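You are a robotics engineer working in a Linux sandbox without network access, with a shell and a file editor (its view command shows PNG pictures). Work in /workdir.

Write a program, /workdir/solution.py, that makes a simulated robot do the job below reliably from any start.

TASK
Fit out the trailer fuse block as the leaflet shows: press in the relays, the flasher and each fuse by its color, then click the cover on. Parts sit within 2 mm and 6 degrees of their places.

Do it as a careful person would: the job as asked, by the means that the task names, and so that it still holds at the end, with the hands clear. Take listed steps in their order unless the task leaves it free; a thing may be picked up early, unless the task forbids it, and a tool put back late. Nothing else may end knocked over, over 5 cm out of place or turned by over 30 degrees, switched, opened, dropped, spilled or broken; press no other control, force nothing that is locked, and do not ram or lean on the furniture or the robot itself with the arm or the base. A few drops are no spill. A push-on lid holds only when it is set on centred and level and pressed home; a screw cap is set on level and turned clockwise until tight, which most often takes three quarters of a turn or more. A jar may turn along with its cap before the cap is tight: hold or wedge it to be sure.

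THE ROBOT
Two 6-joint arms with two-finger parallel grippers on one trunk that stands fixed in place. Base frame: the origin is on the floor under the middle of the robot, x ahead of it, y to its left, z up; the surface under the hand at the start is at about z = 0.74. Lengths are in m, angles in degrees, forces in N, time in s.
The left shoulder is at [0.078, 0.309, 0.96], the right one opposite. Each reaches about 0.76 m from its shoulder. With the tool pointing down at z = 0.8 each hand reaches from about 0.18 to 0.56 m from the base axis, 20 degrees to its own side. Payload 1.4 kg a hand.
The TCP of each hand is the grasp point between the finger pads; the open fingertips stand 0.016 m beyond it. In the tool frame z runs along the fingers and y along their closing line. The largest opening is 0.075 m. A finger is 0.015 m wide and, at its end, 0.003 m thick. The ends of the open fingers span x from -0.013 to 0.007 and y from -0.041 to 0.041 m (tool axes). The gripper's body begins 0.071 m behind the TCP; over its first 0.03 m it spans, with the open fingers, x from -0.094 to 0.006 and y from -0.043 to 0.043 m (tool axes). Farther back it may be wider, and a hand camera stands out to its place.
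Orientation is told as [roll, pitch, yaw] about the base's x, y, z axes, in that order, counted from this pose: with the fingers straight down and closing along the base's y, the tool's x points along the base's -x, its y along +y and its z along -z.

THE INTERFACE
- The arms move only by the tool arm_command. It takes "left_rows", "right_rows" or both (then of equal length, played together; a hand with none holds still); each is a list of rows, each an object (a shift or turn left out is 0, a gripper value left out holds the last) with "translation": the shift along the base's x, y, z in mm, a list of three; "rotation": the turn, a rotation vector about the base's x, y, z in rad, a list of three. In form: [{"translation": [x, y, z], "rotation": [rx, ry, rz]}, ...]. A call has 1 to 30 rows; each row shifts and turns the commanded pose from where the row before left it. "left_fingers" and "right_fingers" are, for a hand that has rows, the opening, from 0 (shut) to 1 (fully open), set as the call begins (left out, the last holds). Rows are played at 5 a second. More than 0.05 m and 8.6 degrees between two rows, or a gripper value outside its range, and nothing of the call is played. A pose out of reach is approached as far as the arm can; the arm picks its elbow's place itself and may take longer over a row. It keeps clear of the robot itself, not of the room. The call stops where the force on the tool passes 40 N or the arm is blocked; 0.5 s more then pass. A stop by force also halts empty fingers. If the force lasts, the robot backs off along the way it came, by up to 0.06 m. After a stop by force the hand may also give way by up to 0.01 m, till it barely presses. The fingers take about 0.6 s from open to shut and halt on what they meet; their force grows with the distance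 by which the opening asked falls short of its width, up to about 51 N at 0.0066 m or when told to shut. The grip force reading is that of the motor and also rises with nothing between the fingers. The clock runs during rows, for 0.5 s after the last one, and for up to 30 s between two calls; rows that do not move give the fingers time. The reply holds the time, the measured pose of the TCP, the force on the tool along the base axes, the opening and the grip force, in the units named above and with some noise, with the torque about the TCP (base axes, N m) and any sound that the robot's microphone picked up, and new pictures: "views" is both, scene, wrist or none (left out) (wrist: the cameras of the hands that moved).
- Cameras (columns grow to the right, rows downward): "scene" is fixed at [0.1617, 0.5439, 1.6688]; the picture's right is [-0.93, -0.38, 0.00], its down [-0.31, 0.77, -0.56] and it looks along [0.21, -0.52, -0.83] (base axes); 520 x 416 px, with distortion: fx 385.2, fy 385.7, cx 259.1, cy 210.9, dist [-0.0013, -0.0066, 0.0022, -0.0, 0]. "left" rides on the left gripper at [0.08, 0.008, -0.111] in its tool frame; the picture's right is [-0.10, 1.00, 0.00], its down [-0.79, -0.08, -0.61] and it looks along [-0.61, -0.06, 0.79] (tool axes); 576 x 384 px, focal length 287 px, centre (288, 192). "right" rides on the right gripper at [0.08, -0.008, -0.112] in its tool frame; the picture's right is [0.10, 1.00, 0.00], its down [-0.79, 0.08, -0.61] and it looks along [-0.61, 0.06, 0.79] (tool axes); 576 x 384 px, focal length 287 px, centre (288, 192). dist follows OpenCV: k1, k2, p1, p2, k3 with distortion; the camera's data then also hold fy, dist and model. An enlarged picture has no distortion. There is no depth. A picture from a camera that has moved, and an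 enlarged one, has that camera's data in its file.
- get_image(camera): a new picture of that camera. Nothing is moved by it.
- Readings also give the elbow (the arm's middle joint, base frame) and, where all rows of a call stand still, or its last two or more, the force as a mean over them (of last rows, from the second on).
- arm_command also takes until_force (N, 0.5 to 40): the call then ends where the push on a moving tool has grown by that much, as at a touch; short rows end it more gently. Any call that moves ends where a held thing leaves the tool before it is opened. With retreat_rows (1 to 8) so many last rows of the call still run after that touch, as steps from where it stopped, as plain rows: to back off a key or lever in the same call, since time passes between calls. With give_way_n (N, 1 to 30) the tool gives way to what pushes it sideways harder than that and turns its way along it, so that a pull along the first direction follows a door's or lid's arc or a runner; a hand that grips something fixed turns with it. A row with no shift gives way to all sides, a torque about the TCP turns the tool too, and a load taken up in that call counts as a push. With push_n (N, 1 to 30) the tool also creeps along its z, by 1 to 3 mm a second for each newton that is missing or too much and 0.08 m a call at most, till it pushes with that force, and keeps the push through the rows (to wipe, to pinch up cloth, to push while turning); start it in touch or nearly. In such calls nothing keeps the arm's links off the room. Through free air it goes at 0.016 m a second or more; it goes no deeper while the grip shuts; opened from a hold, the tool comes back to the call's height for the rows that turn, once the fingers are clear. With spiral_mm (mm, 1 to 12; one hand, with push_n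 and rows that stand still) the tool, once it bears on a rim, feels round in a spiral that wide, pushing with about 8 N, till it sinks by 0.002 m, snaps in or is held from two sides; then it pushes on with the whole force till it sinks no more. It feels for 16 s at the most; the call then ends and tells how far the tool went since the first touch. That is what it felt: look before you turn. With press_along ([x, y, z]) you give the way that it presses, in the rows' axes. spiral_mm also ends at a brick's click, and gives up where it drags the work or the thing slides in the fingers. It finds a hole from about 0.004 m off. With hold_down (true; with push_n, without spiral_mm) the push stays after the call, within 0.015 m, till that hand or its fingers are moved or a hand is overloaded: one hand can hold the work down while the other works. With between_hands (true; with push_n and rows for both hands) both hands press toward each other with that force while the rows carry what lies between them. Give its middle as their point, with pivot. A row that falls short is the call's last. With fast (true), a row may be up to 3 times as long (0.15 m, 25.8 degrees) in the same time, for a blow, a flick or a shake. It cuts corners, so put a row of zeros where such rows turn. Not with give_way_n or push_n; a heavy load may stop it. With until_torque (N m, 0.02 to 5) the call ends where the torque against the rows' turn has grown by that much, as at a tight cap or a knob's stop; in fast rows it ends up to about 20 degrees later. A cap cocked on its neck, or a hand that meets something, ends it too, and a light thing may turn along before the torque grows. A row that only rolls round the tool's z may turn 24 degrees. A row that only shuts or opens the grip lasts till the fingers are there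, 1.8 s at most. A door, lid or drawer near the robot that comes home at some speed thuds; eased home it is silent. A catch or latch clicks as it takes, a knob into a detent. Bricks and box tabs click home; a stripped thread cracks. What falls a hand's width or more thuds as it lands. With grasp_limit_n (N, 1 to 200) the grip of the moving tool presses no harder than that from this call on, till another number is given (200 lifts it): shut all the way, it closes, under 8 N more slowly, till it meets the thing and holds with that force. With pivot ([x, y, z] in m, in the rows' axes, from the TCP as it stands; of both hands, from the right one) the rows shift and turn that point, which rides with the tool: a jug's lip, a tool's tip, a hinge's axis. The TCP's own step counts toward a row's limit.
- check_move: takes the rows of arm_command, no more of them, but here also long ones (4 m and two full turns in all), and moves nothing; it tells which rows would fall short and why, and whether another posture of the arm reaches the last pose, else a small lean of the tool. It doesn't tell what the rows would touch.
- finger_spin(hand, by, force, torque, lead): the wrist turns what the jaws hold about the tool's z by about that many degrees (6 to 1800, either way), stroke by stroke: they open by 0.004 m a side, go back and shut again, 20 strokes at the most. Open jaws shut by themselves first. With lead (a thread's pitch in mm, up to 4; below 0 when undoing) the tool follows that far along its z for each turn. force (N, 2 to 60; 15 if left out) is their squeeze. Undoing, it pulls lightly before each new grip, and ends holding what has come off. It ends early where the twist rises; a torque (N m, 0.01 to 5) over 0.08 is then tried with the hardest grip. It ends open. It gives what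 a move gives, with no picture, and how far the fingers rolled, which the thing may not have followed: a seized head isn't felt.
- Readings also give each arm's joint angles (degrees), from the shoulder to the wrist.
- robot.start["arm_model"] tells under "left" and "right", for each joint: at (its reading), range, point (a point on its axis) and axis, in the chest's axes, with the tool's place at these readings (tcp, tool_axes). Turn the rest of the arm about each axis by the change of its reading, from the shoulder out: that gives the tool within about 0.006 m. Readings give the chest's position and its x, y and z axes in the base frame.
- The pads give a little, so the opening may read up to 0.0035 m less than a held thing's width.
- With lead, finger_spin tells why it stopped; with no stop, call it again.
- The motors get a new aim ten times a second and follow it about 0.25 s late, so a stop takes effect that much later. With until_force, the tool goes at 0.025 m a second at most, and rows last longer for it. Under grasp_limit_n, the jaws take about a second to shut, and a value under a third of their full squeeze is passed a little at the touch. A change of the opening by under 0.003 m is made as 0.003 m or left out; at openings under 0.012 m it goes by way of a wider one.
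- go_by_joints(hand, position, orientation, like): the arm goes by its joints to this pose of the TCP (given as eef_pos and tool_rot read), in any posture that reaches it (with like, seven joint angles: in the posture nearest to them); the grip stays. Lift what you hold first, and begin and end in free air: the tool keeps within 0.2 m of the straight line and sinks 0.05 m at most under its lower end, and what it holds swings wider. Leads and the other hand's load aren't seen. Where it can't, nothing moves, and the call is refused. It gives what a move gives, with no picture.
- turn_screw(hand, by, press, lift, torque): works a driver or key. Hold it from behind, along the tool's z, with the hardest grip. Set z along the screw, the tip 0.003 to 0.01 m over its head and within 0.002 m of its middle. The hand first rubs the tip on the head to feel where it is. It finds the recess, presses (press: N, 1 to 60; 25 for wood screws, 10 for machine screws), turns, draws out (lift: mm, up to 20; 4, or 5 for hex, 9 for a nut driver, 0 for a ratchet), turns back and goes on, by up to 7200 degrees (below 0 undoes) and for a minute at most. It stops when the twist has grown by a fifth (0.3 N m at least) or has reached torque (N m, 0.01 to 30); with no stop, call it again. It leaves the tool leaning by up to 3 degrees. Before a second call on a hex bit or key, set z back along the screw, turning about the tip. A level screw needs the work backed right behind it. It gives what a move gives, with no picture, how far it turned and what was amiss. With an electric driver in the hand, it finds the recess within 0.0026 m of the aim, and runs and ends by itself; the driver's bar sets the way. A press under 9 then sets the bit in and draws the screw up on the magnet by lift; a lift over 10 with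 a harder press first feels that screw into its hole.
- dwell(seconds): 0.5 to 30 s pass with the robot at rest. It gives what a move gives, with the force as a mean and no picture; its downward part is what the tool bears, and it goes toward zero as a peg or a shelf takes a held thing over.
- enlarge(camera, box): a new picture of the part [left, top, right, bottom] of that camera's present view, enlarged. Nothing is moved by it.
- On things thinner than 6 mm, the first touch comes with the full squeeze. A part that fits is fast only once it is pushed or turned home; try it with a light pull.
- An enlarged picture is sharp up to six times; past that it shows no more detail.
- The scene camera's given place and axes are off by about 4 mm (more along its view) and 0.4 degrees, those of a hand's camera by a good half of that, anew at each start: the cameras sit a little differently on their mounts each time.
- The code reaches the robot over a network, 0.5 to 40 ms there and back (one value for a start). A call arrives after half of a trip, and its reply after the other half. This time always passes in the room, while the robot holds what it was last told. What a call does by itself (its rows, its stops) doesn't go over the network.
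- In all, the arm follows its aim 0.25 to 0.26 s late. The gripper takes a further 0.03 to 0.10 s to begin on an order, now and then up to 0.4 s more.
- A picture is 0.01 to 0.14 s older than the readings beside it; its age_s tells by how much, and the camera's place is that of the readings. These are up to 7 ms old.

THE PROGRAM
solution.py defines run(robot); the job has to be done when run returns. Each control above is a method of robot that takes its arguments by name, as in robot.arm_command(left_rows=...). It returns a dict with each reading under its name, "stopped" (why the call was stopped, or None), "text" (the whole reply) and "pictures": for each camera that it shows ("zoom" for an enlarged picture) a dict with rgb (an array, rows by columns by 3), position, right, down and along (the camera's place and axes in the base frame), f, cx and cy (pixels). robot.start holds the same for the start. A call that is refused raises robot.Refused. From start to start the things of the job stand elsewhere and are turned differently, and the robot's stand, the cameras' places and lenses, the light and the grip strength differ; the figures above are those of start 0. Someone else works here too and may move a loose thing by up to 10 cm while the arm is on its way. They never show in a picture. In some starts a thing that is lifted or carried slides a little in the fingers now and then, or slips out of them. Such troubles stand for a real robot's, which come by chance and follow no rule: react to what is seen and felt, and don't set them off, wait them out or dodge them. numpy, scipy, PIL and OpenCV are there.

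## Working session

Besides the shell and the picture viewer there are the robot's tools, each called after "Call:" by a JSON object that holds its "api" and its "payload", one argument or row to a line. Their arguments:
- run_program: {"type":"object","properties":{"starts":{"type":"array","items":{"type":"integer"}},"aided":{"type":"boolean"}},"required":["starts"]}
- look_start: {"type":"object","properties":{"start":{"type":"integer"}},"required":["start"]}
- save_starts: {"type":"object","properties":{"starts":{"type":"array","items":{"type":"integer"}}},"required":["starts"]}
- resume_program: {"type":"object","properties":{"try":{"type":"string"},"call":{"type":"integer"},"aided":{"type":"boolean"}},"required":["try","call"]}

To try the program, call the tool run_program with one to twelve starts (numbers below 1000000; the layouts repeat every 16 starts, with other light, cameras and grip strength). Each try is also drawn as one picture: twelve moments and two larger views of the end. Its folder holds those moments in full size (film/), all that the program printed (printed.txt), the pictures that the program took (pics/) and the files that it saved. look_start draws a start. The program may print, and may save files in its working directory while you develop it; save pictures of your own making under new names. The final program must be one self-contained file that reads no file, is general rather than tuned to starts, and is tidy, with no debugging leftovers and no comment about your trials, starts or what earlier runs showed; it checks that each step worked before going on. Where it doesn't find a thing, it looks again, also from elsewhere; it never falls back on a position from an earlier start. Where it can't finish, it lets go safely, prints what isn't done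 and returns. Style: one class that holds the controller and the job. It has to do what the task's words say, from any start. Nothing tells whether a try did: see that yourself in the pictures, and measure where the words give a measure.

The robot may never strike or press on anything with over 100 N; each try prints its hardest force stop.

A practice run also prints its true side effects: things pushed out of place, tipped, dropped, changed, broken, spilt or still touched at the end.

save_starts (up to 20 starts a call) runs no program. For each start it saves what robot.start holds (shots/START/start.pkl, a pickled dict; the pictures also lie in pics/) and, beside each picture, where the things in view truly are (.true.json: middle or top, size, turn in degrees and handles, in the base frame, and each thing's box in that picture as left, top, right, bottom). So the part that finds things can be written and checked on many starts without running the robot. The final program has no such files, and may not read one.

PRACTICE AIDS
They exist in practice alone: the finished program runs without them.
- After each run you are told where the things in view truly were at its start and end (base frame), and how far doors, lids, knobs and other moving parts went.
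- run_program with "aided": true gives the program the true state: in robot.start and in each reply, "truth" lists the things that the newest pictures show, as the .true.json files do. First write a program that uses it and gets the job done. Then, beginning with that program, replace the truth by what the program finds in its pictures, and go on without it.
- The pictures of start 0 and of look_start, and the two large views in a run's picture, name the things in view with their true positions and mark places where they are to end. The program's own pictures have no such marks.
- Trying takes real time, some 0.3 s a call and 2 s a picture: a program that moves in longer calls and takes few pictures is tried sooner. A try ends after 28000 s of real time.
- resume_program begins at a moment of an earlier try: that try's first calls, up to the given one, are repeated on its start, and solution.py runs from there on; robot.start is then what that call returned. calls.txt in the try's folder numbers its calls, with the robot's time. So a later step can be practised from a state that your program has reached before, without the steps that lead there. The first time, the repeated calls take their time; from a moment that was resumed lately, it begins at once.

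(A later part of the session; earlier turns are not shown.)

```bash
cd /workdir && cat src/d_parts.py src/e_fit.py src/f_bench.py
```

```text
# ---------------------------------------------------------------- the parts
# A part's frame is the block's when it is seated, with its origin in the middle of the body's underside.

def slab(half_x, half_y, low, high, bevel=0.0, x=0.0):
    """The corners, in mm, of a box with bevelled edges."""
    half = np.array([half_x, half_y, (high - low) / 2])
    return [(x, 0, (high + low) / 2) + signs * (half - bevel * cut)
            for signs in itertools.product((-1, 1), repeat=3) for cut in 1 - np.eye(3)]


def drum(*levels):
    return [(r * np.cos(a), r * np.sin(a), z) for r, z in levels for a in np.arange(32) * np.pi / 16]


def blade(x, y, width, length, crosswise=False):
    corners = [(s * (width / 2 - cut), t * 0.5, z) for cut, z in ((0, 0), (0, 1.8 - length), (1.45, -length))
               for s in (-1, 1) for t in (-1, 1)]
    return [(x + (b if crosswise else a), y + (a if crosswise else b), z) for a, b, z in corners]


def planes_of(corners):
    return np.unique(ConvexHull(np.array(corners) * MM).equations.round(6), axis=0)


def solids(pieces, spacing=1.5):
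    """A shape of convex pieces (material, corners in mm): their planes, and points along their edges."""
    rows, planes = [], []
    for index, (_, corners) in enumerate(pieces):
        hull = ConvexHull(np.unique(np.round(corners, 4), axis=0) * MM)
        planes.append(planes_of(corners))
        for face, corner in itertools.product(range(len(hull.simplices)), range(3)):
            other = hull.neighbors[face, corner]
            first, second = hull.equations[[face, other], :3]
            if other > face and first @ second < 0.9995:
                a, b = hull.points[np.delete(hull.simplices[face], corner)]
                count = int(np.linalg.norm(b - a) / (spacing * MM) + 0.3)
                rows += [np.r_[a + (b - a) * (k + 0.5) / count, unit(b - a), first, second, index] for k in range(count)]
    rows, corners = np.array(rows), np.vstack([corners for _, corners in pieces]) * MM
    extreme = (corners @ np.array(list(itertools.product((-1, 0.01, 1), repeat=3))).T).argmax(0)
    return SimpleNamespace(points=rows[:, :3], tangents=rows[:, 3:6], faces=rows[:, 6:12].reshape(-1, 2, 3),
                           piece=rows[:, 12].astype(int), planes=planes,
                           material=np.array([material for material, _ in pieces]),
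                           corners=corners, hull=corners[np.unique(extreme)],
                           middle=np.array([0, 0, corners[:, 2].max() / 2]))


FUSE = solids([("colour", slab(14.6, 4.45, 0, 19.7, 1.0)), ("colour", slab(14.55, 5.05, 18.4, 21.65, 0.8))]
              + [("blade", blade(x, 0, 8.1, 12.5)) for x in (-8.15, 8.15)])
RELAY = solids([("black", slab(14, 14, 0, 26.1, 1.35)), ("white", slab(1.9, 11.8, 26.1, 26.6, x=-10.0)),
                ("blade", blade(8, 0, 6.45, 10.9, True))]
               + [("blade", blade(x, y, 6.45, 10.9)) for x, y in ((-1, -8.4), (-1, 8.4), (-7, 0))])
FLASHER = solids([("black", drum((15.4, 0), (15.4, 3.1))), ("can", drum((15, 3.1), (15, 27), (12, 30)))]
                 + [("blade", blade(0, y, 6.45, 10.9)) for y in (-6, 6)])
COVER = solids([("glass", slab(55.5, 108.5, 0, 54)), ("black", slab(6, 30, 54, 72, 1.0))], spacing=3)


def pierced(planes, points, towards):
    """Whether the rays from the points in the given directions pass through the convex piece."""
    height, rate = points @ planes[:, :3].T + planes[:, 3], towards @ planes[:, :3].T
    meet = -height / np.where(abs(rate) < 1e-9, 1e-9, rate)
    return np.where(rate < 0, meet, 0).max(1) < np.where(rate >= 0, meet, 9).min(1)


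def outline(shape, eye, screens=()):
    """The points of the shape's outline that an eye sees, with the edge's direction and its outward normal.

    All is in the shape's frame; screens are the planes of other convex things that may hide it."""
    towards = unit(eye - shape.points)
    facing = (shape.faces * towards[:, None]).sum(2) > 0
    index = np.flatnonzero(facing[:, 0] != facing[:, 1])
    points, tangents, towards, piece = shape.points[index], shape.tangents[index], towards[index], shape.piece[index]
    normals = unit(np.cross(tangents, towards))
    normals *= np.sign((normals * shape.faces[index].sum(1)).sum(1))[:, None]
    beside, seen = points + normals * 0.3 * MM, np.linalg.norm(np.cross(tangents, towards), axis=1) > 0.3
    for k, planes in enumerate(shape.planes):
        alike = (shape.material[piece] == shape.material[k]) & (piece != k)
        seen &= ~(pierced(planes, points + towards * MM, towards) & (piece != k))
        seen &= ~(pierced(planes, beside + towards * 0.1, -towards) & alike)
    for planes in screens:
        seen &= ~pierced(planes, points + towards * MM, towards)
    return SimpleNamespace(points=points[seen], tangents=tangents[seen], normals=normals[seen], piece=piece[seen],
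                           material=shape.material[piece[seen]])


FINGERS = {side: planes_of([(x, side * y, z) for z, front, back, thick in ((16, 5.1, -6.5, 3), (-55, 10, -85, 18))
                            for x in (front, back) for y in (0, thick)]) for side in (-1, 1)}
GRIPPER = planes_of(slab(54, 54, -110, -56, x=-42))

# ---------------------------------------------------------------- fitting shapes to pictures

def tones(view):
    """The picture with its darks spread, its colour differences stressed and its grain smoothed."""
    if not hasattr(view, "tones"):
        root = np.sqrt(cv2.GaussianBlur(view.rgb.astype(np.float32), (0, 0), 0.7) + 8)
        grey = root.mean(2, keepdims=True)
        view.tones = (grey + 1.5 * (root - grey)) / np.float32(np.sqrt(3))
    return view.tones


def edge_maps(view, scale):
    """How clearly an edge runs through each pixel of the shrunk picture, for twelve directions of its normal."""
    small = cv2.resize(tones(view), None, fx=scale, fy=scale, interpolation=cv2.INTER_AREA)
    gx, gy = cv2.Scharr(small, -1, 1, 0) / 16, cv2.Scharr(small, -1, 0, 1) / 16
    xx, xy, yy = (gx * gx).sum(2), (gx * gy).sum(2), (gy * gy).sum(2)
    maps = []
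    for angle in np.arange(12) * np.pi / 12:
        c, s = np.float32(np.cos(angle)), np.float32(np.sin(angle))
        across = np.maximum(c * c * xx + 2 * c * s * xy + s * s * yy, 0)
        clear = np.sqrt(across / (across + 0.5)) * (across / (xx + yy + 1e-6)) ** 4
        maps.append(cv2.GaussianBlur(clear, (0, 0), 0.8))
    return np.array(maps)


def screens_in(view, T):
    """The planes of what may hide things in this view, in the frame of the pose T."""
    return [planes @ inv(place) @ T for place, planes in getattr(view, "screens", ())]


def match_outline(view, shape, guesses, reach, step=0.8 * MM):
    """Slides each guessed pose's outline over the picture, by up to reach. Gives (score, pose), the best first."""
    depth = np.linalg.norm(guesses[0][:3, 3] - view.camera[:3, 3])
    scale = min(1.0, depth / (view.f * step))
    span = int(reach * view.f / depth * scale) + 1
    maps = np.pad(edge_maps(view, scale), ((0, 0), (span, span), (span, span)), constant_values=0.15)
    windows = np.lib.stride_tricks.sliding_window_view(maps, (2 * span + 1, 2 * span + 1), axis=(1, 2))
    found = []
    for T in guesses:
        seen = outline(shape, at(inv(T), view.camera[:3, 3]), screens_in(view, T))
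        uv = project(view, at(T, seen.points))
        along = project(view, at(T, seen.points + seen.tangents * MM)) - uv
        way = np.round(np.arctan2(along[:, 0], -along[:, 1]) * 12 / np.pi).astype(int) % 12
        u, v = np.round((uv + 0.5) * scale - 0.5).astype(int).T
        inside = (u >= 0) & (v >= 0) & (u < windows.shape[2]) & (v < windows.shape[1])
        weight = np.linalg.norm(along, axis=1) * depth / view.f / MM
        score = np.tensordot(weight[inside], windows[way[inside], v[inside], u[inside]] - 0.15, 1)
        score /= np.sqrt(weight.sum() + 20)
        row, column = np.unravel_index(score.argmax(), score.shape)
        middle = at(inv(view.camera), T[:3, 3])
        moved = np.r_[np.array([column - span, row - span]) / scale / view.f * middle[2], 0]
        found.append((score.max(), shift(*view.camera[:3, :3] @ moved) @ T))
    return sorted(found, key=lambda one: -one[0])


def edge_offsets(view, T, seen, reach):
    """For each outline point, how far out along its normal the picture's edge lies, and how clear it is."""
    steps = np.linspace(-1, 1, 41) * (reach + 0.6 * MM)
    probes = (seen.points[:, None, None] + seen.normals[:, None, None] * steps[:, None, None]
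              + seen.tangents[:, None, None] * np.array([[-0.5], [0], [0.5]]) * MM)
    uv = project(view, at(T, probes))
    pixel = np.linalg.norm(T[:3, 3] - view.camera[:3, 3]) / view.f
    width = max(0.8 * pixel, 0.15 * MM, reach / 8) / (steps[1] - steps[0])
    slope = gaussian_filter1d(sample(tones(view), uv).mean(2), width, axis=1, order=1, mode="nearest")
    slope = np.linalg.norm(slope, axis=2) * width * 2.5
    crest = np.zeros_like(slope, bool)
    crest[:, 1:-1] = (slope[:, 1:-1] >= slope[:, :-2]) & (slope[:, 1:-1] > slope[:, 2:])
    clear = crest * slope / (slope + 0.8)
    best = np.clip((clear * np.exp(-0.5 * (steps / reach) ** 2)).argmax(1), 1, 39)
    inside = in_picture(view, uv[:, 20, 1], 3)
    return (steps[0] + peak_place(slope, best) * (steps[1] - steps[0]),
            np.clip(clear[np.arange(len(best)), best] * 2 - 0.25, 0, 1) * inside, inside)


def fit_shape(views, shape, T, doubt, home=None, reaches=(2, 1.5, 1, 0.7, 0.5)):
    """Refines a shape's pose on the edges of one or more views.

    doubt is the covariance, in the shape's frame, of its way from the expected pose (home)."""
    home = T if home is None else home
    prior = np.linalg.inv(doubt)
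    for reach in np.array(reaches) * MM:
        rows = []
        for view in views:
            eye = view.camera[:3, 3]
            seen = outline(shape, at(inv(T), eye), screens_in(view, T))
            if len(seen.points) < 8:
                continue
            offset, clear, inside = edge_offsets(view, T, seen, reach)
            found = at(T, seen.points + seen.normals * offset[:, None])
            planes = unit(np.cross(found - eye, seen.tangents @ T[:3, :3].T))
            rows.append(np.c_[seen.points, planes, planes @ eye, clear, seen.piece][inside])
        if sum(map(len, rows)) < 15:
            return None
        rows = np.vstack(rows)
        points, planes, level, clear, piece = rows[:, :3], rows[:, 3:6], rows[:, 6], rows[:, 7], rows[:, 8].astype(int)
        for k in range(5):
            local = planes @ T[:3, :3]
            miss = (at(T, points) * planes).sum(1) - level
            J = np.c_[local, np.cross(points, local)]
            weight = clear / (1 + (miss / (reach * (0.8 if k < 2 else 0.5))) ** 2) ** 2 / (0.4 * MM) ** 2
            information = J.T @ (J * weight[:, None]) + prior
            T = T @ twist(-np.linalg.solve(information, J.T @ (weight * miss) + prior @ untwist(inv(home) @ T)))
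    hits = clear * np.exp(-0.5 * (miss / (0.25 * MM)) ** 2)
    away = untwist(inv(home) @ T)
    return SimpleNamespace(pose=T, spread=np.linalg.inv(information), quality=hits.mean(), hits=hits,
                           material=shape.material[piece], piece=piece, strain=away @ prior @ away)


def doubt_of(millimetres, degrees):
    return np.diag(np.r_[np.broadcast_to(millimetres, 3) * MM, np.radians(np.broadcast_to(degrees, 3))] ** 2)

# ---------------------------------------------------------------- reading the bench

HUES = {"red": 0, "orange": 23, "yellow": 48, "green": 136, "blue": 222, "purple": 272}
RACK_HEIGHT, CELL = 0.018, 0.002
CHART = np.mgrid[-0.3:0.2:CELL, -0.54:0.54:CELL, 0:1].transpose(1, 2, 3, 0)[:, :, 0] + [0, 0, RACK_HEIGHT - BLOCK_HEIGHT]


def disc(diameter):
    return cv2.getStructuringElement(cv2.MORPH_ELLIPSE, (int(diameter / CELL) | 1,) * 2)


def morph(mask, operation, diameter):
    return cv2.morphologyEx(mask.astype(np.uint8), operation, disc(diameter)) > 0


def unhidden(view, points):
    """Whether points of the base frame are in the picture and not behind a screen."""
    towards = unit(view.camera[:3, 3] - points)
    seen = in_picture(view, project(view, points), 2)
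    for planes in screens_in(view, np.eye(4)):
        seen[seen] = ~pierced(planes, points[seen], towards[seen])
    return seen


def colours(rgb, white):
    """Hue, saturation and value, with the table's top as white."""
    return np.moveaxis(cv2.cvtColor((rgb / white).astype(np.float32), cv2.COLOR_RGB2HSV), -1, 0)


def has_hue(hue, saturation, name, least):
    off = abs((hue - HUES[name] + 180) % 360 - 180)
    return (off < (12 if HUES[name] < 90 else 24)) & (saturation > least + 0.14 * (name == "orange"))


def chart_view(view, block):
    """The bench as seen from above, cell by cell, with the steepness of the view on each cell."""
    points = at(block, CHART)
    seen = morph(unhidden(view, points.reshape(-1, 3)).reshape(points.shape[:2]), cv2.MORPH_ERODE, 0.016)
    steep = seen * unit(view.camera[:3, 3] - points)[..., 2]
    rgb = sample(cv2.GaussianBlur(view.rgb.astype(np.float32), (0, 0), 0.8), project(view, points)) + 3
    near = rgb[(steep > 0.5) & (abs(CHART[..., 0] + 0.065) < 0.14) & (abs(CHART[..., 1]) < 0.43) & ~ON_BOARD]
    if len(near) < 500:
        return None
    near = near[near[:, 1] >= np.percentile(near[:, 1], 30)]
    warmth = near[:, 0] / near[:, 1]
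    white = np.median(near[warmth <= np.median(warmth)], axis=0)
    hue, saturation, value = colours(rgb, white)
    return SimpleNamespace(steep=steep, white=white, hue=hue, saturation=saturation, value=value,
                           wood=(abs(hue - 25) < 12) & (saturation > 0.27) & (saturation < 0.58) & (value > 0.72),
                           bare=(saturation < 0.09) & (value > 0.55) & (value < 1.25))


ON_BOARD = (abs(CHART[..., 0]) < 0.074) & (abs(CHART[..., 1]) < 0.128)


def blobs(mask, smallest, largest):
    """The cells of each patch of the mask whose area, in square mm, lies between the bounds."""
    count, labels, stats, _ = cv2.connectedComponentsWithStats(mask.astype(np.uint8))
    return [labels == k for k in range(1, count) if smallest < stats[k, 4] * (CELL / MM) ** 2 < largest]


def spots(seen):
    """Places on the chart that may be a part: (its colour or None, the place)."""
    zone = (seen.steep > 0.55) & (CHART[..., 0] < 0.14)
    found, tinted = [], (seen.saturation > 0.27) & (seen.value > 0.15)
    for name in HUES:
        mask = zone & has_hue(seen.hue, seen.saturation, name, 0.45) & (seen.value > (0.75 if name == "orange" else 0.3))
        found += [(name, CHART[cells].mean(0)) for cells in blobs(morph(mask, cv2.MORPH_CLOSE, 0.01), 70, 1600)]
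    level = np.clip(np.log(seen.value + 0.05) * 60 + 128, 0, 255).astype(np.uint8)
    ground = cv2.medianBlur(np.where(tinted | (seen.steep == 0), np.uint8(128), level), 41)
    odd = zone & ~tinted & (abs(level.astype(int) - ground) > 16)
    odd = morph(morph(odd, cv2.MORPH_CLOSE, 0.01), cv2.MORPH_OPEN, 0.008)
    return found + [(None, CHART[cells].mean(0)) for cells in blobs(odd, 150, 3500)]


def find_racks(wood, block):
    racks = []
    for cells in blobs(morph(morph(wood & ~ON_BOARD, cv2.MORPH_OPEN, 0.006), cv2.MORPH_CLOSE, 0.034), 2500, 20000):
        middle, size, angle = cv2.minAreaRect(CHART[cells][:, :2].astype(np.float32))
        racks.append(box(block @ shift(*middle, RACK_HEIGHT / 2 - BLOCK_HEIGHT) @ turn("z", angle),
                         (size[0] + CELL, size[1] + CELL, RACK_HEIGHT)))
    return racks


def find_leaflet(paper, block):
    """The pose of the leaflet's foot: the straight front edge of the paper behind the racks."""
    paper = morph(paper & (CHART[..., 0] > 0.04) & (abs(CHART[..., 1] - 0.24) < 0.2), cv2.MORPH_OPEN, 0.006)
    columns = np.flatnonzero(paper.sum(0) > 8)
    front = CHART[paper.argmax(0)[columns], columns]
    lines = [(x, slope) for x in np.arange(0.04, 0.2, 0.002) for slope in np.arange(-0.35, 0.35, 0.02)]
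    votes = [(abs(front[:, 0] - x - slope * (front[:, 1] - 0.24)) < 0.004).sum() for x, slope in lines]
    if max(votes) < 40:
        return None
    x, slope = lines[np.argmax(votes)]
    return block @ shift(x, 0.24, -BLOCK_HEIGHT) @ turn("z", -np.degrees(np.arctan(slope)))


def attitudes(shape):
    """The ways in which a part can rest on a flat top, the usual ones first."""
    lying = [turn("x", 90) @ turn("z", spin) for spin in
             ((0, 90) if shape is FUSE else (0, 180, 90, 270) if shape is RELAY else range(0, 180, 30))]
    return [np.eye(4)] if shape is COVER else lying + [np.eye(4), turn("x", 180)]


def resting(shape, attitude, level):
    """The pose with this attitude whose middle lies over the origin and whose lowest point is at the level."""
    T = attitude @ shift(*-shape.middle)
    return shift(z=level - at(T, shape.corners)[:, 2].min()) @ T


def along_ray(view, shape, T, height):
    """Moves a pose along the camera's ray through it until the shape's middle is at this height."""
    middle = at(T, shape.middle)
    return shift(*on_plane(view, project(view, middle), height) - middle) @ T


def in_frame(T, doubt):
    """A covariance along the base's axes, as one along the axes of T."""
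    R = np.kron(np.eye(2), T[:3, :3])
    return R.T @ doubt @ R


def inside_colours(view, shape, T, white):
    """The colours that the picture has within the part's body."""
    top = 2 * shape.middle[2]
    spread = np.mgrid[-1:1:5j, -1:1:5j, -1:1:5j].reshape(3, -1).T
    points = at(T, shape.middle + spread * np.r_[0.55 * shape.corners.max(0)[:2], 0.3 * top])
    return colours(sample(view.rgb, project(view, points[unhidden(view, points)]))[None] + 3.0, white)[:, 0]


def looks_like(view, shape, colour, T, white):
    if shape is COVER:
        return True
    if not unhidden(view, at(T, [shape.middle]))[0]:
        return False
    hue, saturation, value = inside_colours(view, shape, T, white)
    if shape is FUSE:
        return has_hue(hue, saturation, colour, 0.3).mean() > 0.35
    return np.median(saturation) < 0.4 and (shape is FLASHER or np.percentile(value, 35) < 0.6)


def stripe_shown(view, T):
    """How much brighter a relay's head is at its stripe than at its other three sides, if the head is seen."""
    line = np.linspace([-10, -9, 26.6], [-10, 9, 26.6], 9) * MM
    points = [at(T @ turn("z", spin), line) for spin in (0, 90, 180, 270)]
    if T[:3, 2] @ unit(view.camera[:3, 3] - points[0][4]) < 0.2:
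        return 0.0
    light = [np.percentile(sample(view.rgb, project(view, p[shown])).mean(1), 30) if shown.sum() > 3 else np.nan
             for p in points for shown in [unhidden(view, p)]]
    return float(np.clip(np.nan_to_num(np.log((light[0] + 10) / (np.fmax.reduce(light[1:]) + 10))), -1, 1))


def rate(view, shape, fit):
    """How well a fitted pose explains the picture."""
    if fit is None:
        return -1.0
    merit = (fit.hits - 0.2).sum() / np.sqrt(len(fit.hits) * (len(fit.hits) + 30)) / 0.8 - 0.004 * fit.strain
    return merit + (0.1 * stripe_shown(view, fit.pose) if shape is RELAY else 0)


def recognise(view, shape, point, levels, reach=0.016):
    """The best fit of a part that rests near a point of the picture on one of the levels, with its rating."""
    rests = [resting(shape, attitude, level) for attitude in attitudes(shape) for level in levels]
    rests += [shift(z=level) for level in levels if level > TABLE_Z + 0.01 and shape is not COVER]
    found = []
    for rest in rests:
        height = at(rest, shape.middle)[2]
        place = shift(*on_plane(view, project(view, point), height)[:2])
        yaws = range(0, 180, 3) if shape is COVER else range(0, 360, 12)
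        matches = match_outline(view, shape, [place @ turn("z", yaw) @ rest for yaw in yaws], reach,
                                (2.5 if shape is COVER else 0.8) * MM)
        found += [(score, along_ray(view, shape, T, height)) for score, T in matches[:3]]
    fits = []
    for _, T in sorted(found, key=lambda one: -one[0])[:7]:
        doubt = in_frame(T, doubt_of((4, 4, 2.5), (4, 4, 10)))
        fits.append(fit_shape([view], shape, T, doubt, reaches=(4, 2, 1.5, 1) if shape is COVER else (2, 1.5, 1, 0.6)))
    return max(((rate(view, shape, fit), fit) for fit in fits), key=lambda one: one[0])
```

```bash
cd /workdir && cat src/m_core.py src/n_cal.py
```

```text
# ---------------------------------------------------------------- the job

OTHER = {"left": "right", "right": "left"}
REST = {hand: tool_pose((0.29, -0.3 * SIDE[hand], 0.95)) for hand in HANDS}
AWAY = {hand: tool_pose((0.24, -0.46 * SIDE[hand], 0.96), -40 * SIDE[hand]) for hand in HANDS}
TIP = np.array([-0.0007, 0, 0.016])
USUAL_POSTURE = np.array([25, 35, 95, 50, 90, 25.0])


class FuseBlockJob:
    """Controller and job. Poses are 4 x 4 matrices in the base frame, corrected by the calibration."""

    def __init__(self, robot):
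        self.robot = robot
        self.readings = {}
        self.arms = {hand: SimpleNamespace(
            motors=None, aim=None, trend=np.zeros(6), friction=np.array([-FRICTION, FRICTION]),
            offsets=np.zeros(6), base=np.zeros(3), mount=nominal_mount(hand), fingertips=None, load=None, held=None)
            for hand in HANDS}
        self.play = PLAY
        self.block = self.leaflet = None
        self.sightings, self.racks, self.parts = [], [], []
        self.note(robot.start)

    # ------------------------------------------------------------ readings

    def note(self, reply):
        self.readings.update(reply)
        for hand, arm in self.arms.items():
            turned = Rotation.from_euler("xyz", self.readings[f"{hand}_tool_rot"], degrees=True).as_matrix()
            motors = inverse(hand, pose(turned, self.readings[f"{hand}_eef_pos"]) @ DOWN)
            told = np.delete(self.readings[f"{hand}_joint angles"], 2)
            motors = np.where(abs(motors - told) < 0.3, (motors + told) / 2, told)
            if arm.motors is not None:
                moved = motors - arm.motors
                arm.trend = np.clip(arm.trend + np.where(abs(moved) > 0.09, moved / 0.125, 0), -1, 1)
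            arm.motors = motors
        return reply

    def links(self, hand):
        arm = self.arms[hand]
        sag, side = give(hand, arm.motors, arm.trend)
        return arm.motors + arm.offsets + sag + self.play * side

    def pose_at(self, hand, links):
        return shift(*self.arms[hand].base) @ forward(hand, links)

    def solve(self, hand, poses):
        return inverse(hand, shift(*-self.arms[hand].base) @ poses)

    def tool(self, hand):
        return self.pose_at(hand, self.links(hand))

    def gap(self, hand):
        return self.readings[f"{hand}_finger_gap"]

    def force(self, hand):
        return np.array(self.readings[f"{hand}_wrist_force"])

    def look(self, hand, point=None, zoom=1.0):
        """A picture from a hand's camera, enlarged about a point if zoom is over 1."""
        arm, tool = self.arms[hand], self.tool(hand)
        view = SimpleNamespace(hand=hand, tool=tool, camera=tool @ arm.mount, motors=arm.motors, trend=arm.trend,
                               screens=[(self.tool(h) @ shift(y=side * self.gap(h) / 2), FINGERS[side])
                                        for h in HANDS for side in (-1, 1)])
        view.screens.append((tool, GRIPPER))
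        if zoom > 1:
            view.f, view.centre = FOCAL, PICTURE / 2
            box = (PICTURE / zoom).astype(int)
            corner = np.clip(project(view, point) - box / 2, 0, PICTURE - box).astype(int)
            picture = self.robot.enlarge(camera=hand, box=[int(v) for v in (*corner, *(corner + box))])["pictures"]["zoom"]
        else:
            picture = self.robot.get_image(camera=hand)["pictures"][hand]
        view.rgb, view.f, view.centre = picture["rgb"], picture["f"], np.array([picture["cx"], picture["cy"]]) - 0.5
        return view

    # ------------------------------------------------------------ motion

    def motors_for(self, hand, links, trend=0.0):
        sag, side = give(hand, links, trend)
        return links - self.arms[hand].offsets - sag - self.play * side

    def anchor(self, hand):
        """Sets the arm's aim to where it stands, so that the aim is known."""
        arm = self.arms[hand]
        motors = np.clip(arm.motors, LOWEST, HIGHEST)
        T = forward(hand, motors)
        angles = Rotation.from_matrix((T @ DOWN)[:3, :3]).as_euler("xyz", degrees=True)
        self.note(self.robot.go_by_joints(hand=hand, position=T[:3, 3].tolist(), orientation=angles.tolist()))
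        arm.aim = motors

    def send(self, hand, aims, opening=None, **options):
        """Plays joint aims, one to a row. False if the arm was stopped or fell short."""
        arm = self.arms[hand]
        if arm.aim is None:
            self.anchor(hand)
        if opening is not None:
            options[f"{hand}_fingers"] = float(np.clip(opening / WIDEST, 0, 1))
        aims = np.clip(aims, LOWEST + 0.3, HIGHEST - 0.3)
        rows, last = [], forward(hand, arm.aim)
        for T in (forward(hand, aim) for aim in aims):
            move, turning = T[:3, 3] - last[:3, 3], rotvec(T[:3, :3] @ last[:3, :3].T)
            pieces = int(max(np.linalg.norm(move) / 0.049, np.linalg.norm(turning) / np.radians(8.5))) + 1
            rows += [{"translation": (move / pieces / MM).tolist(), "rotation": (turning / pieces).tolist()}] * pieces
            last = T
        for first in range(0, len(rows), 30):
            reply = self.note(self.robot.arm_command(**{f"{hand}_rows": rows[first:first + 30]}, **options))
            options.pop(f"{hand}_fingers", None)
            if reply["stopped"] or "short" in reply["text"]:
                self.trace("stopped", hand, reply["stopped"], [l for l in reply["text"].split("\n") if "short" in l])
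                arm.aim = None
                return False
        arm.aim = aims[-1]
        return True

    def follow(self, hand, path, **options):
        """Leads the links along a path of joint angles, each aim ahead of its joint by the friction."""
        arm = self.arms[hand]
        start, last, trend, aims = arm.motors, self.links(hand), arm.trend, []
        for links in path:
            way = np.clip((links - last) / 0.04, -1, 1)
            trend = np.clip(trend + (links - last) / 0.125, -1, 1)
            aims.append(self.motors_for(hand, links, trend) + abs(way) * np.where(way > 0, *arm.friction[::-1]))
            last = links
        return self.send(hand, aims, **options)

    def line(self, hand, start, goal, pace=0.03, turning=7.0):
        """Joint angles along a straight way, a row's worth apart."""
        count = int(max(np.linalg.norm(goal[:3, 3] - start[:3, 3]) / pace, angle_between(start, goal) / turning)) + 1
        return self.solve(hand, np.array([between(start, goal, (k + 1) / count) for k in range(count)]))

    def swing(self, hand, start, goal):
        """Joint angles along the way on which all joints turn evenly."""
        first, last = self.solve(hand, start), self.solve(hand, goal)
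        fine = np.linspace(first, last, 13)
        poses = [forward(hand, q) for q in fine]
        count = max(max(np.linalg.norm(a[:3, 3] - b[:3, 3]) / 0.042, angle_between(a, b) / 7.5)
                    for a, b in zip(poses, poses[1:])) * 12
        return np.linspace(first, last, int(max(count, abs(last - first).max() / 12)) + 2)[1:]

    def glide(self, hand, goal, pace=0.02, **options):
        path = self.line(hand, self.tool(hand), goal, pace)
        return not np.isnan(path).any() and self.follow(hand, path, **options)

    def nudge(self, hand, goal, free=True):
        """One small step to a pose. In free air, what the joints fall short by tells their friction."""
        arm = self.arms[hand]
        if arm.aim is None:
            self.anchor(hand)
        wanted = np.nan_to_num(self.solve(hand, goal) - self.links(hand))
        way = np.sign(wanted) * (abs(wanted) > 0.07)
        slack = self.play * (way - arm.trend) * abs(way) * [1, 0, 0, 0, 0.5, 1]
        aim = np.where(way != 0, arm.motors + wanted + slack + np.where(way > 0, *arm.friction[::-1]), arm.aim)
        if not self.send(hand, [aim]):
            return False
        self.trace("  nudge", hand, wanted.round(2), "left", (self.solve(hand, goal) - self.links(hand)).round(2),
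                   "lag", (aim - arm.motors).round(2))
        for j in np.flatnonzero(way * free):
            side = int(way[j] > 0)
            lag = arm.friction[side, j] + 0.5 * (aim[j] - arm.motors[j] - arm.friction[side, j])
            arm.friction[side, j] = way[j] * np.clip(way[j] * lag, 0.1, 2.5 * FRICTION[j])
        return True

    def approach(self, hand, goal, back, steps=(0.016, 0.007, 0.0025, 0), within=1.5 * MM):
        """Comes to a pose against the direction back, in shrinking steps that keep the joints sliding."""
        for distance in steps:
            if not self.nudge(hand, shift(*back * distance) @ goal, free=distance > 0.002):
                return False
        for _ in range(3):
            miss = at(self.tool(hand), TIP) - at(goal, TIP)
            self.trace("approach", hand, (miss / MM).round(1))
            if abs(miss).max() < within:
                return True
            self.nudge(hand, goal, free=False)
        return np.linalg.norm(at(self.tool(hand), TIP) - at(goal, TIP)) < 2.5 * within

    def travel(self, hand, goal, opening=None, beside=False):
        """Goes to a pose by the lowest way that keeps clear of the bench; the other arm makes room unless beside."""
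        arm, start = self.arms[hand], self.tool(hand)
        balls = hand_balls(max(self.gap(hand), opening or 0))
        if arm.load:
            balls = np.vstack([balls, np.c_[at(arm.held, arm.load.shape.hull), np.full(len(arm.load.shape.hull), MM)]])
        boxes, ways = self.obstacles(), []
        needed = min(0.022, *(clearance(hand, np.array([start, goal]), balls, boxes) - 0.002))
        raised = [[shift(z=max(0, level - T[2, 3])) @ T for T in (start, goal)] for level in (0.85, 0.89, 0.94, 1.0)]
        for stops in [[]] + raised + [[raised[k][0], REST[hand], raised[k][1]] for k in (0, 2)]:
            stops = [start] + [T for T in stops if joint_room(self.solve(hand, T)) > 1] + [goal]
            path = np.vstack([self.swing(hand, a, b) for a, b in zip(stops, stops[1:]) if not np.allclose(a, b)]
                             or [self.solve(hand, goal)])
            fine = np.vstack([path, (path + np.vstack([self.links(hand), path[:-1]])) / 2])
            ways.append((clearance(hand, np.array([self.pose_at(hand, q) for q in fine]), balls, boxes).min(), path))
            if ways[-1][0] >= needed:
                break
        room, path = max(ways, key=lambda way: way[0])
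        self.trace("travel", hand, goal[:3, 3].round(3), "ways", len(ways), "rows", len(path), "room %.3f %.3f" % (room, needed))
        if room < min(0.006, needed):
            return False
        other = OTHER[hand]
        there = arm_balls(other, self.links(other), self.arms[other].base)
        if not beside and min(ball_distance(arm_balls(hand, q, arm.base), there) for q in path) < 0.04:
            self.travel(other, AWAY[other], beside=True)
        return self.follow(hand, path, opening=opening)

    def fingers(self, hand, opening, **options):
        arm = self.arms[hand]
        return self.send(hand, [arm.motors], opening, **options)

    # ------------------------------------------------------------ calibration

    def sight_block(self, view, span=0.04):
        """Finds the block in a view and keeps the sighting for the calibration."""
        fit = find_block(view, inv(view.camera) @ self.block, span)
        if fit:
            sag, side = give(view.hand, view.motors, view.trend)
            self.sightings.append(SimpleNamespace(hand=view.hand, fit=fit, links=view.motors + sag, side=side))
            self.calibrate()
        return fit

    def calibrate(self):
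        """Fits the block's place, the backlash, the arms' errors and the cameras' mounts to all sightings."""
        slop = np.diag(np.r_[[0.7 * MM] * 3, [np.radians(0.15)] * 3] ** 2)
        whiten = [np.linalg.inv(np.linalg.cholesky(slop + s.fit.spread)) for s in self.sightings]
        per_arm = np.r_[0.4, 0.5, 0.5, 4, 4, 4, np.array([3, 4, 3, 1.7, 1.7, 3.5]) * MM, [np.radians(0.25)] * 3]
        doubt = np.r_[0.2, 0.2, 0.5 * MM, 5, 1, [0.4] * 6, per_arm, per_arm]
        usual = np.r_[self.block[:2, 3], TABLE_Z + BLOCK_HEIGHT, np.zeros(len(doubt) - 3)]

        def unpack(x):
            arms = {}
            for hand, y in zip(HANDS, x[11:].reshape(2, -1)):
                drift = (forward(hand, USUAL_POSTURE + y[:6]) - forward(hand, USUAL_POSTURE))[:3, 3]
                arms[hand] = y[:6], y[6:9] - drift, nominal_mount(hand) @ twist(y[9:])
            return shift(*x[:3]) @ turn("z", x[3]), PLAY * np.exp(x[4] + x[5:11]), arms

        def misfit(x):
            block, play, arms = unpack(x)
            out = [(x - usual) / doubt]
            for s, W in zip(self.sightings, whiten):
                offsets, base, mount = arms[s.hand]
                camera = shift(*base) @ forward(s.hand, s.links + offsets + play * s.side) @ mount
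                miss = W @ untwist(inv(camera @ s.fit.pose) @ block)
                out.append(miss / (1 + (miss / 3) ** 2) ** 0.25)
            for hand, arm in self.arms.items():
                if arm.fingertips is not None:
                    tips = at(inv(arms[hand][2]), FINGERTIPS)
                    out.append((tips[:, :2] / tips[:, 2:] - arm.fingertips).ravel() / 0.001)
            return np.concatenate(out)

        x = least_squares(misfit, usual, x_scale=np.minimum(doubt, np.r_[0.01, 0.01, doubt[2:]]), max_nfev=12).x
        self.block, self.play, arms = unpack(x)
        for hand, arm in self.arms.items():
            arm.offsets, arm.base, arm.mount = arms[hand]
        self.trace("calibrated", x[:4], "rms %.2f" % misfit(x)[len(x):].std(), self.play.round(2), *[(y[:6].round(1), (y[6:12] / MM).round(1)) for y in x[11:].reshape(2, -1)])

    def view_pose(self, hand, target, distance, yaw, lean, side=0.0, row=100):
        """The tool's pose from which its camera sees the target at this distance, in this picture row."""
        T = turn("z", yaw) @ turn("x", side) @ tool_pose((0, 0, 0), 0, lean)
        ray = unit(np.array([0, (row - 192) / 287, 1]))
        return shift(*(target - at(T @ self.arms[hand].mount, ray * distance))) @ T

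    def trace(self, *words):
        pass

    # ------------------------------------------------------------ learning the arms and the bench

    def fixtures(self):
        """Boxes round what stands fast: the robot's stand, the block on its board and the leaflets."""
        ground = self.block @ shift(z=-BLOCK_HEIGHT)
        boxes = STAND + [box(ground, (0.135, 0.245, 0.026)), box(ground, (0.113, 0.219, 2 * BLOCK_HEIGHT)),
                         box(ground @ shift(0.26, -0.23, 0.135), (0.2, 0.44, 0.28))]
        foot = ground @ shift(0.085, 0.24) if self.leaflet is None else self.leaflet
        length = 0.5 if self.leaflet is None else 0.44
        return boxes + [box(foot @ turn("y", LEAFLET_LEAN) @ shift(0.05, 0, 0.15), (0.1, length, 0.32))]

    def obstacles(self, but=None):
        lying = [shape_box(part.shape, part.pose) for part in self.parts if part.pose is not None and part is not but]
        return [TABLE] + self.fixtures() + self.racks + lying

    def block_viewpoints(self, hand):
        """A few poses that see the block, with the wrist's joints set very differently."""
        target = at(self.block, [-0.012, 0, 0])
        choices = list(itertools.product((0.24, 0.29, 0.34, 0.39, 0.44, 0.5), range(-135, 91, 15),
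                                         (-10, 5, 20, 35, 50), (-30, -15, 0, 15, 30)))
        poses = np.array([self.view_pose(hand, target, *choice) for choice in choices])
        q = self.solve(hand, poses)
        distance = np.array(choices)[:, 0]
        eyes = (poses @ self.arms[hand].mount)[:, :3, 3]
        ok = (joint_room(q) > 6) & (poses[:, 2, 3] > 0.87) & ((eyes - target)[:, 2] / distance > 0.55)
        ok[ok] = clearance(hand, poses[ok], hand_balls(WIDEST), self.fixtures()) > 0.025
        poses, q, distance = poses[ok], q[ok], distance[ok]
        low, high = np.percentile(q[:, 3:], [5, 95], axis=0)
        low, high = np.maximum(low, [0, 60, -70]), np.minimum(high, [80, 120, 70])
        chosen = []
        for wish in ((0.4, 0.6, 1), (0.9, 0, 0.7), (0.1, 1, 0.5), (0.9, 0.8, 0.2), (0.2, 0.2, 0), (0.5, 0.5, 0.6)):
            off = (q[:, 3:] - low) / (high - low) - wish
            chosen.append(poses[((off ** 2) @ [0.5, 1, 2] + 3 * distance).argmin()])
        return chosen

    def learn_arm(self, hand):
        """Calibrates one arm and its camera on the block and on its own fingertips."""
        arm, views = self.arms[hand], []
        for k in range(12):
            count = sum(s.hand == hand for s in self.sightings)
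            if k >= 6 and count >= 5 and arm.fingertips is not None:
                break
            self.travel(hand, self.block_viewpoints(hand)[k % 6], WIDEST)
            views.append(self.look(hand))
            centre = self.block[:3, 3]
            zoom = np.linalg.norm(views[-1].camera[:3, 3] - centre) / (0.18 if count else 0.28)
            self.sight_block(self.look(hand, centre, zoom), 0.05 if count else 0.09)
            tips = find_fingertips(views, arm.mount) if k >= 4 else None
            if tips is not None:
                arm.fingertips = (tips - views[0].centre) / views[0].f
        self.calibrate()
        return arm.fingertips is not None and sum(s.hand == hand for s in self.sightings) >= 3

    def find_the_block(self):
        """Looks over the bench with the right hand's camera until it shows the block."""
        for x, y in itertools.product((0.36, 0.28, 0.44), (-0.22, -0.05, -0.4)):
            self.follow("right", self.swing("right", self.tool("right"), tool_pose((x, y, 0.97))), opening=WIDEST)
            view = self.look("right")
            self.block = shift(x + 0.12, y, TABLE_Z + BLOCK_HEIGHT)
            fit = find_block(view, inv(view.camera) @ self.block, 0.2)
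            if fit:
                self.block = shift(*(view.camera @ fit.pose)[:2, 3], TABLE_Z + BLOCK_HEIGHT)
                return True
        return False

    def survey_poses(self):
        """The bench's cells, and for both hands the poses high over it, with the cells that each of them shows."""
        grid = np.mgrid[-0.26:0.1:0.02, -0.46:0.47:0.02, -BLOCK_HEIGHT:0:1].reshape(3, -1).T
        cells = at(self.block, grid)
        cells, options = cells[cells[:, 0] > 0.17], []
        poses = np.array([tool_pose((x, y, z), yaw, lean) for x, y, z, yaw, lean in itertools.product(
            np.arange(0.25, 0.56, 0.05), np.arange(-0.6, 0.41, 0.1), (0.93, 0.99), (-50, -25, 0, 25, 50), (-25, -10, 5))])
        for hand, arm in self.arms.items():
            ok = (joint_room(self.solve(hand, poses)) > 6) & (poses[:, 1, 3] * SIDE[hand] < 0.15)
            ok[ok] = clearance(hand, poses[ok], hand_balls(WIDEST), self.fixtures()) > 0.03
            for T in poses[ok]:
                view = SimpleNamespace(camera=T @ arm.mount, f=FOCAL, centre=PICTURE / 2)
                u, v = project(view, cells).T
                steep = unit(view.camera[:3, 3] - cells)[:, 2]
                shown = (abs(u - 288) < 255) & (v > 25) & (v < np.where(abs(u - 288) > 190, 250, 150))
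                options.append((hand, T, shown * np.clip((steep - 0.65) / 0.2, 0, 1)))
        return cells, options

    def viewpoint(self, hand, target, distances, rows=(90,)):
        """The pose from which the hand's camera looks down on the target most steeply, or None."""
        choices = np.array(list(itertools.product(distances, range(-90, 91, 15), (-25, -15, -5, 5, 15, 30), (0,), rows)))
        poses = np.array([self.view_pose(hand, target, *choice) for choice in choices])
        q = self.solve(hand, poses)
        steep = unit((poses @ self.arms[hand].mount)[:, :3, 3] - target)[:, 2]
        cost = 6 * (1 - steep) + abs(choices[:, 1]) / 200 + 5 * abs(choices[:, 0] - distances[0])
        ok = joint_room(q) > 6
        ok[ok] = clearance(hand, poses[ok], hand_balls(self.gap(hand)), self.obstacles()) > 0.025
        return poses[ok][cost[ok].argmin()] if ok.any() else None
```

```bash
cd /workdir && cat dbg.py tr.py show.py mont.py solution.py; cat t20.py; ls runs runs/017_start34
```

```text
import sys,time,pickle,traceback,os
sys.path.insert(0,'/workdir')
from job import *
np.set_printoptions(precision=4,suppress=True,linewidth=220)
class Dbg(FuseBlockJob):
    """development wrapper: trace file, kept views"""
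    def __init__(s,robot):
        s.tf=open('trace.txt','w'); s.views=[]; s.t0=time.time(); s.ncall=0
        outer=s
        class Count:
            def __getattr__(self,k):
                v=getattr(robot,k)
                if k in('start','Refused'): return v
                def f(**kw):
                    r=v(**kw); outer.ncall+=1
                    if 'truth' in r: outer.truth=r['truth']
                    return r
                return f
        s.truth=robot.start.get('truth')
        super().__init__(Count())
    def trace(s,*w):
        print('#%d t%.1f'%(s.ncall,s.readings.get('clock',0)),*w,file=s.tf,flush=True)
    def look(s,*a,**k):
        v=super().look(*a,**k); v.call=s.ncall; v.truth=s.truth; v.who=sys._getframe(1).f_code.co_name; s.views.append(v); return v
    def state(s):
        return {k:v for k,v in s.__dict__.items() if k not in('robot','tf','views','readings','t0','truth','ncall')}
    def checkpoint(s,name):
        pickle.dump(s.state(),open(f'state_{name}.pkl','wb')); s.trace('CHECKPOINT',name)
    def restore(s,path):
        s.__dict__.update(pickle.load(open(path,'rb')))
    def dump(s):
        pickle.dump(s.views,open('views.pkl','wb')); pickle.dump(s.state(),open('state_end.pkl','wb'))
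        print('real %.0f s'%(time.time()-s.t0))
    def go(s,hand,T,**kw): return s.follow(hand,s.swing(hand,s.tool(hand),T),**kw)
def main(body,cls=Dbg):
    def run(robot):
        j=cls(robot)
        try: body(j)
        except Exception: traceback.print_exc(file=sys.stdout); j.trace(traceback.format_exc())
        finally: j.dump()
    return run
def quickcal(j):
    j.go('left',REST['left']); j.find_the_block()
    for h in('right','left'):
        j.trace('learn',h,j.learn_arm(h),[s.fit.support for s in j.sightings])

def scr(j,v):
    v.screens=[(j.tool(h)@shift(y=s*j.gap(h)/2),FINGERS[s]) for h in HANDS for s in(-1,1)]; return v
def mmdeg(T): return (untwist(T)*np.r_[[1000]*3,[57.3]*3]).round(2)
def st(j,h,tag):
    a=j.arms[h]; r=j.readings
    W=np.r_[j.force(h),r[h+'_ft_torque']]
    j.trace(tag,'lag',(a.aim-a.motors).round(2) if a.aim is not None else None,'tau',(jacobian(h,a.motors).T@W).round(2),'F',W[:3],'gap',j.gap(h),[l for l in r['text'].split('\n') if not l.startswith(('left_','right_','chest','clock')) and 'joints allow' not in l])
from show import *
import json,glob
SH={'maxi fuse':FUSE,'cube relay':RELAY,'flasher can':FLASHER}
def mid(shape): return (shape.corners.min(0)+shape.corners.max(0))/2
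def truth_of(s):
    th={}
    for g in glob.glob(f'/workdir/shots/{s%16}/pics/*true*'):
        for t in json.load(open(g))['things']: th[tuple(t['centre'])]=t
    return list(th.values())
def truth_poses(t):
    sh=SH[t['name']]; c=np.array(t['centre'])
    if t['tilt']<20: return [shift(*c)@turn('z',t['yaw']+90)@shift(*-mid(sh))]
    return [shift(*c)@turn('z',t['yaw']+90+a)@turn('x',b*t['tilt'])@shift(*-mid(sh)) for a in(0,180) for b in(1,-1)]
import sys; sys.path.insert(0,'/workdir')
from job import *
from mont import mont
import pickle
np.set_printoptions(precision=3,suppress=True,linewidth=200)
def overlay(v,items,scale=1,text=None):
    im=cv2.resize(v.rgb[...,::-1],None,fx=scale,fy=scale,interpolation=cv2.INTER_CUBIC).copy()
    for k,(shape,T) in enumerate(items):
        if T is None: continue
        s=outline(shape,at(inv(T),v.camera[:3,3]),screens_in(v,T))
        for u in (project(v,at(T,s.points))+.5)*scale-.5:
            if abs(u).max()<5000: cv2.circle(im,(int(u[0]*16),int(u[1]*16)),16,[(0,255,0),(255,0,255),(0,255,255),(255,255,0)][k%4],-1,cv2.LINE_AA,4)
    if text: cv2.putText(im,text,(4,18),0,.55,(0,255,255),2)
    return im
import cv2,numpy as np,glob,sys
# mont.py rundir cols scale idx...
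def mont(fs,cols,sc,out='v/a.png'):
    ims=[]
    for f in fs:
        im=cv2.imread(f) if isinstance(f,str) else f
        if sc!=1: im=cv2.resize(im,None,fx=sc,fy=sc,interpolation=cv2.INTER_AREA if sc<1 else cv2.INTER_CUBIC)
        im=im.copy()
        if isinstance(f,str): cv2.putText(im,f.split('/')[-1][:-4],(4,14),0,.45,(0,255,255),1)
        ims.append(im)
    H=max(i.shape[0] for i in ims);W=max(i.shape[1] for i in ims)
    rows=(len(ims)+cols-1)//cols
    o=np.zeros((H*rows,W*cols,3),np.uint8)
    for k,i in enumerate(ims): o[k//cols*H:k//cols*H+i.shape[0],k%cols*W:k%cols*W+i.shape[1]]=i
    cv2.imwrite(out,o)
if __name__=='__main__':
    d=sorted(glob.glob(f'runs/{sys.argv[1]}*'))[-1]
    fs=[f for f in sorted(glob.glob(d+'/pics/*.png')) if '000_' not in f]
    if len(sys.argv)>4: fs=[fs[int(i)] for i in sys.argv[4:]]
    print(len(fs)); mont(fs,int(sys.argv[2]),float(sys.argv[3]))
import sys; sys.path.insert(0,'/workdir')
from dbg import *
import json,glob
def body(j):
    quickcal(j); j.checkpoint('cal')
    s=int(os.getcwd().split('start')[-1])%16; th={}
    for g in glob.glob(f'/workdir/shots/{s}/pics/*true*'):
        for t in json.load(open(g))['things']:
            if 'leaf' not in t['name']: th[tuple(t['centre'])]=t
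    cells,options=j.survey_poses(); cov=np.array([o[2] for o in options]); seen=np.zeros(len(cells)); done={}
    for k in range(12):
        gain=np.maximum(cov-seen,0).sum(1)
        far=np.array([np.linalg.norm(T[:3,3]-j.tool(h)[:3,3]) for h,T,_ in options])
        i=(gain/(1+2*far)).argmax(); j.trace('gain',gain[i],len(cells))
        if gain[i]<10: break
        h,T,c=options[i]; j.travel(h,T); v=j.look(h); seen=np.maximum(seen,c)
        for P,t in th.items():
            P=np.array(P); w=c[np.linalg.norm(cells-P,axis=1).argmin()]
            if w>done.get(tuple(P),0)+.45:
                done[tuple(P)]=w; d=np.linalg.norm(v.camera[:3,3]-P)
                j.look(h,P,1.4 if 'cover' in t['name'] else min(6,d/.075)).about=t
    print(len(done),k,np.round(j.block[:3,3],3),j.play.round(2))
run=main(body)
from tr import *
import time,sys
ims=[]; names=sys.argv[1].split(',')
for d in sorted(glob.glob('runs/017_*')):
    A=[v for v in pickle.load(open(d+'/views.pkl','rb')) if v.who=='body']; S=pickle.load(open(d+'/state_end.pkl','rb')); B=S['block']; o=[]
    for v in A:
        if not hasattr(v,'about'):
            full=v; c=chart_view(v,B); continue
        t=v.about
        if t['name'].split()[-1] not in names: continue
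        sh=SH.get(t['name'],COVER); P=np.array(t['centre'])+[.004,-.004,0]
        if sh is COVER: v=full
        r,f=recognise(v,sh,P,[TABLE_Z]+([TABLE_Z+RACK_HEIGHT] if t['tilt']<20 and sh is not COVER else []))
        if f is None: o.append('none'); continue
        e=(at(f.pose,mid(sh))-t['centre'])*1000
        if sh is COVER: ang=(yaw_of(f.pose)-90-t['yaw']+90)%180-90
        else: ang=min(np.degrees(np.arccos(np.clip(G[:3,2]@f.pose[:3,2],-1,1))) for G in truth_poses(t))
        ok=any(looks_like(v,sh,k,f.pose,c.white) for k in HUES)
        w=''
        if sh is RELAY or sh is FLASHER:
            oth=RELAY if sh is FLASHER else FLASHER; r2,f2=recognise(v,oth,P,[TABLE_Z]); w='/%.2f%s'%(r2,'!' if f2 and looks_like(v,oth,None,f2.pose,c.white) else '')
        o.append('%.2f%s%s e%.0f,%.0f,%.0f a%.0f'%(r,'' if ok else 'X',w,*e,ang))
        if sh is COVER: ims.append(cv2.resize(overlay(v,[(sh,f.pose)],1,d[-2:]+' %.2f'%r)[:300],None,fx=.66,fy=.66))
        elif r<float(sys.argv[2]) or ang>8 or not ok:
            u=np.clip(project(v,P).astype(int),150,[426,234]); im=overlay(v,[(sh,f.pose)])[u[1]-150:u[1]+150,u[0]-150:u[0]+150].copy(); cv2.putText(im,d[-2:]+' '+o[-1],(3,14),0,.5,(0,255,255)); ims.append(cv2.resize(im,None,fx=.75,fy=.75))
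    print(d[-2:],' | '.join(o))
mont(ims,4 if names==['cover'] else 7,1)
runs:
002_start3
003_start3
004_start3
005_start13
005_start4
005_start6
006_start6
007_start3
007_start7
008_start3
008_start7
009_start14
009_start3
010_start3
011_start3
012_start3
013_start3
014_start16
014_start17
014_start18
014_start19
014_start20
014_start21
014_start22
014_start23
014_start25
014_start26
014_start28
014_start31
015_start12
015_start2
015_start5
015_start9
016_start2
017_start32
017_start33
017_start34
017_start35
017_start36
017_start37
017_start38
017_start39
017_start41
017_start44
017_start46
017_start47

runs/017_start34:
calls.txt
film
film.png
pics
printed.txt
solution.py
state_cal.pkl
state_end.pkl
trace.txt
views.pkl
```

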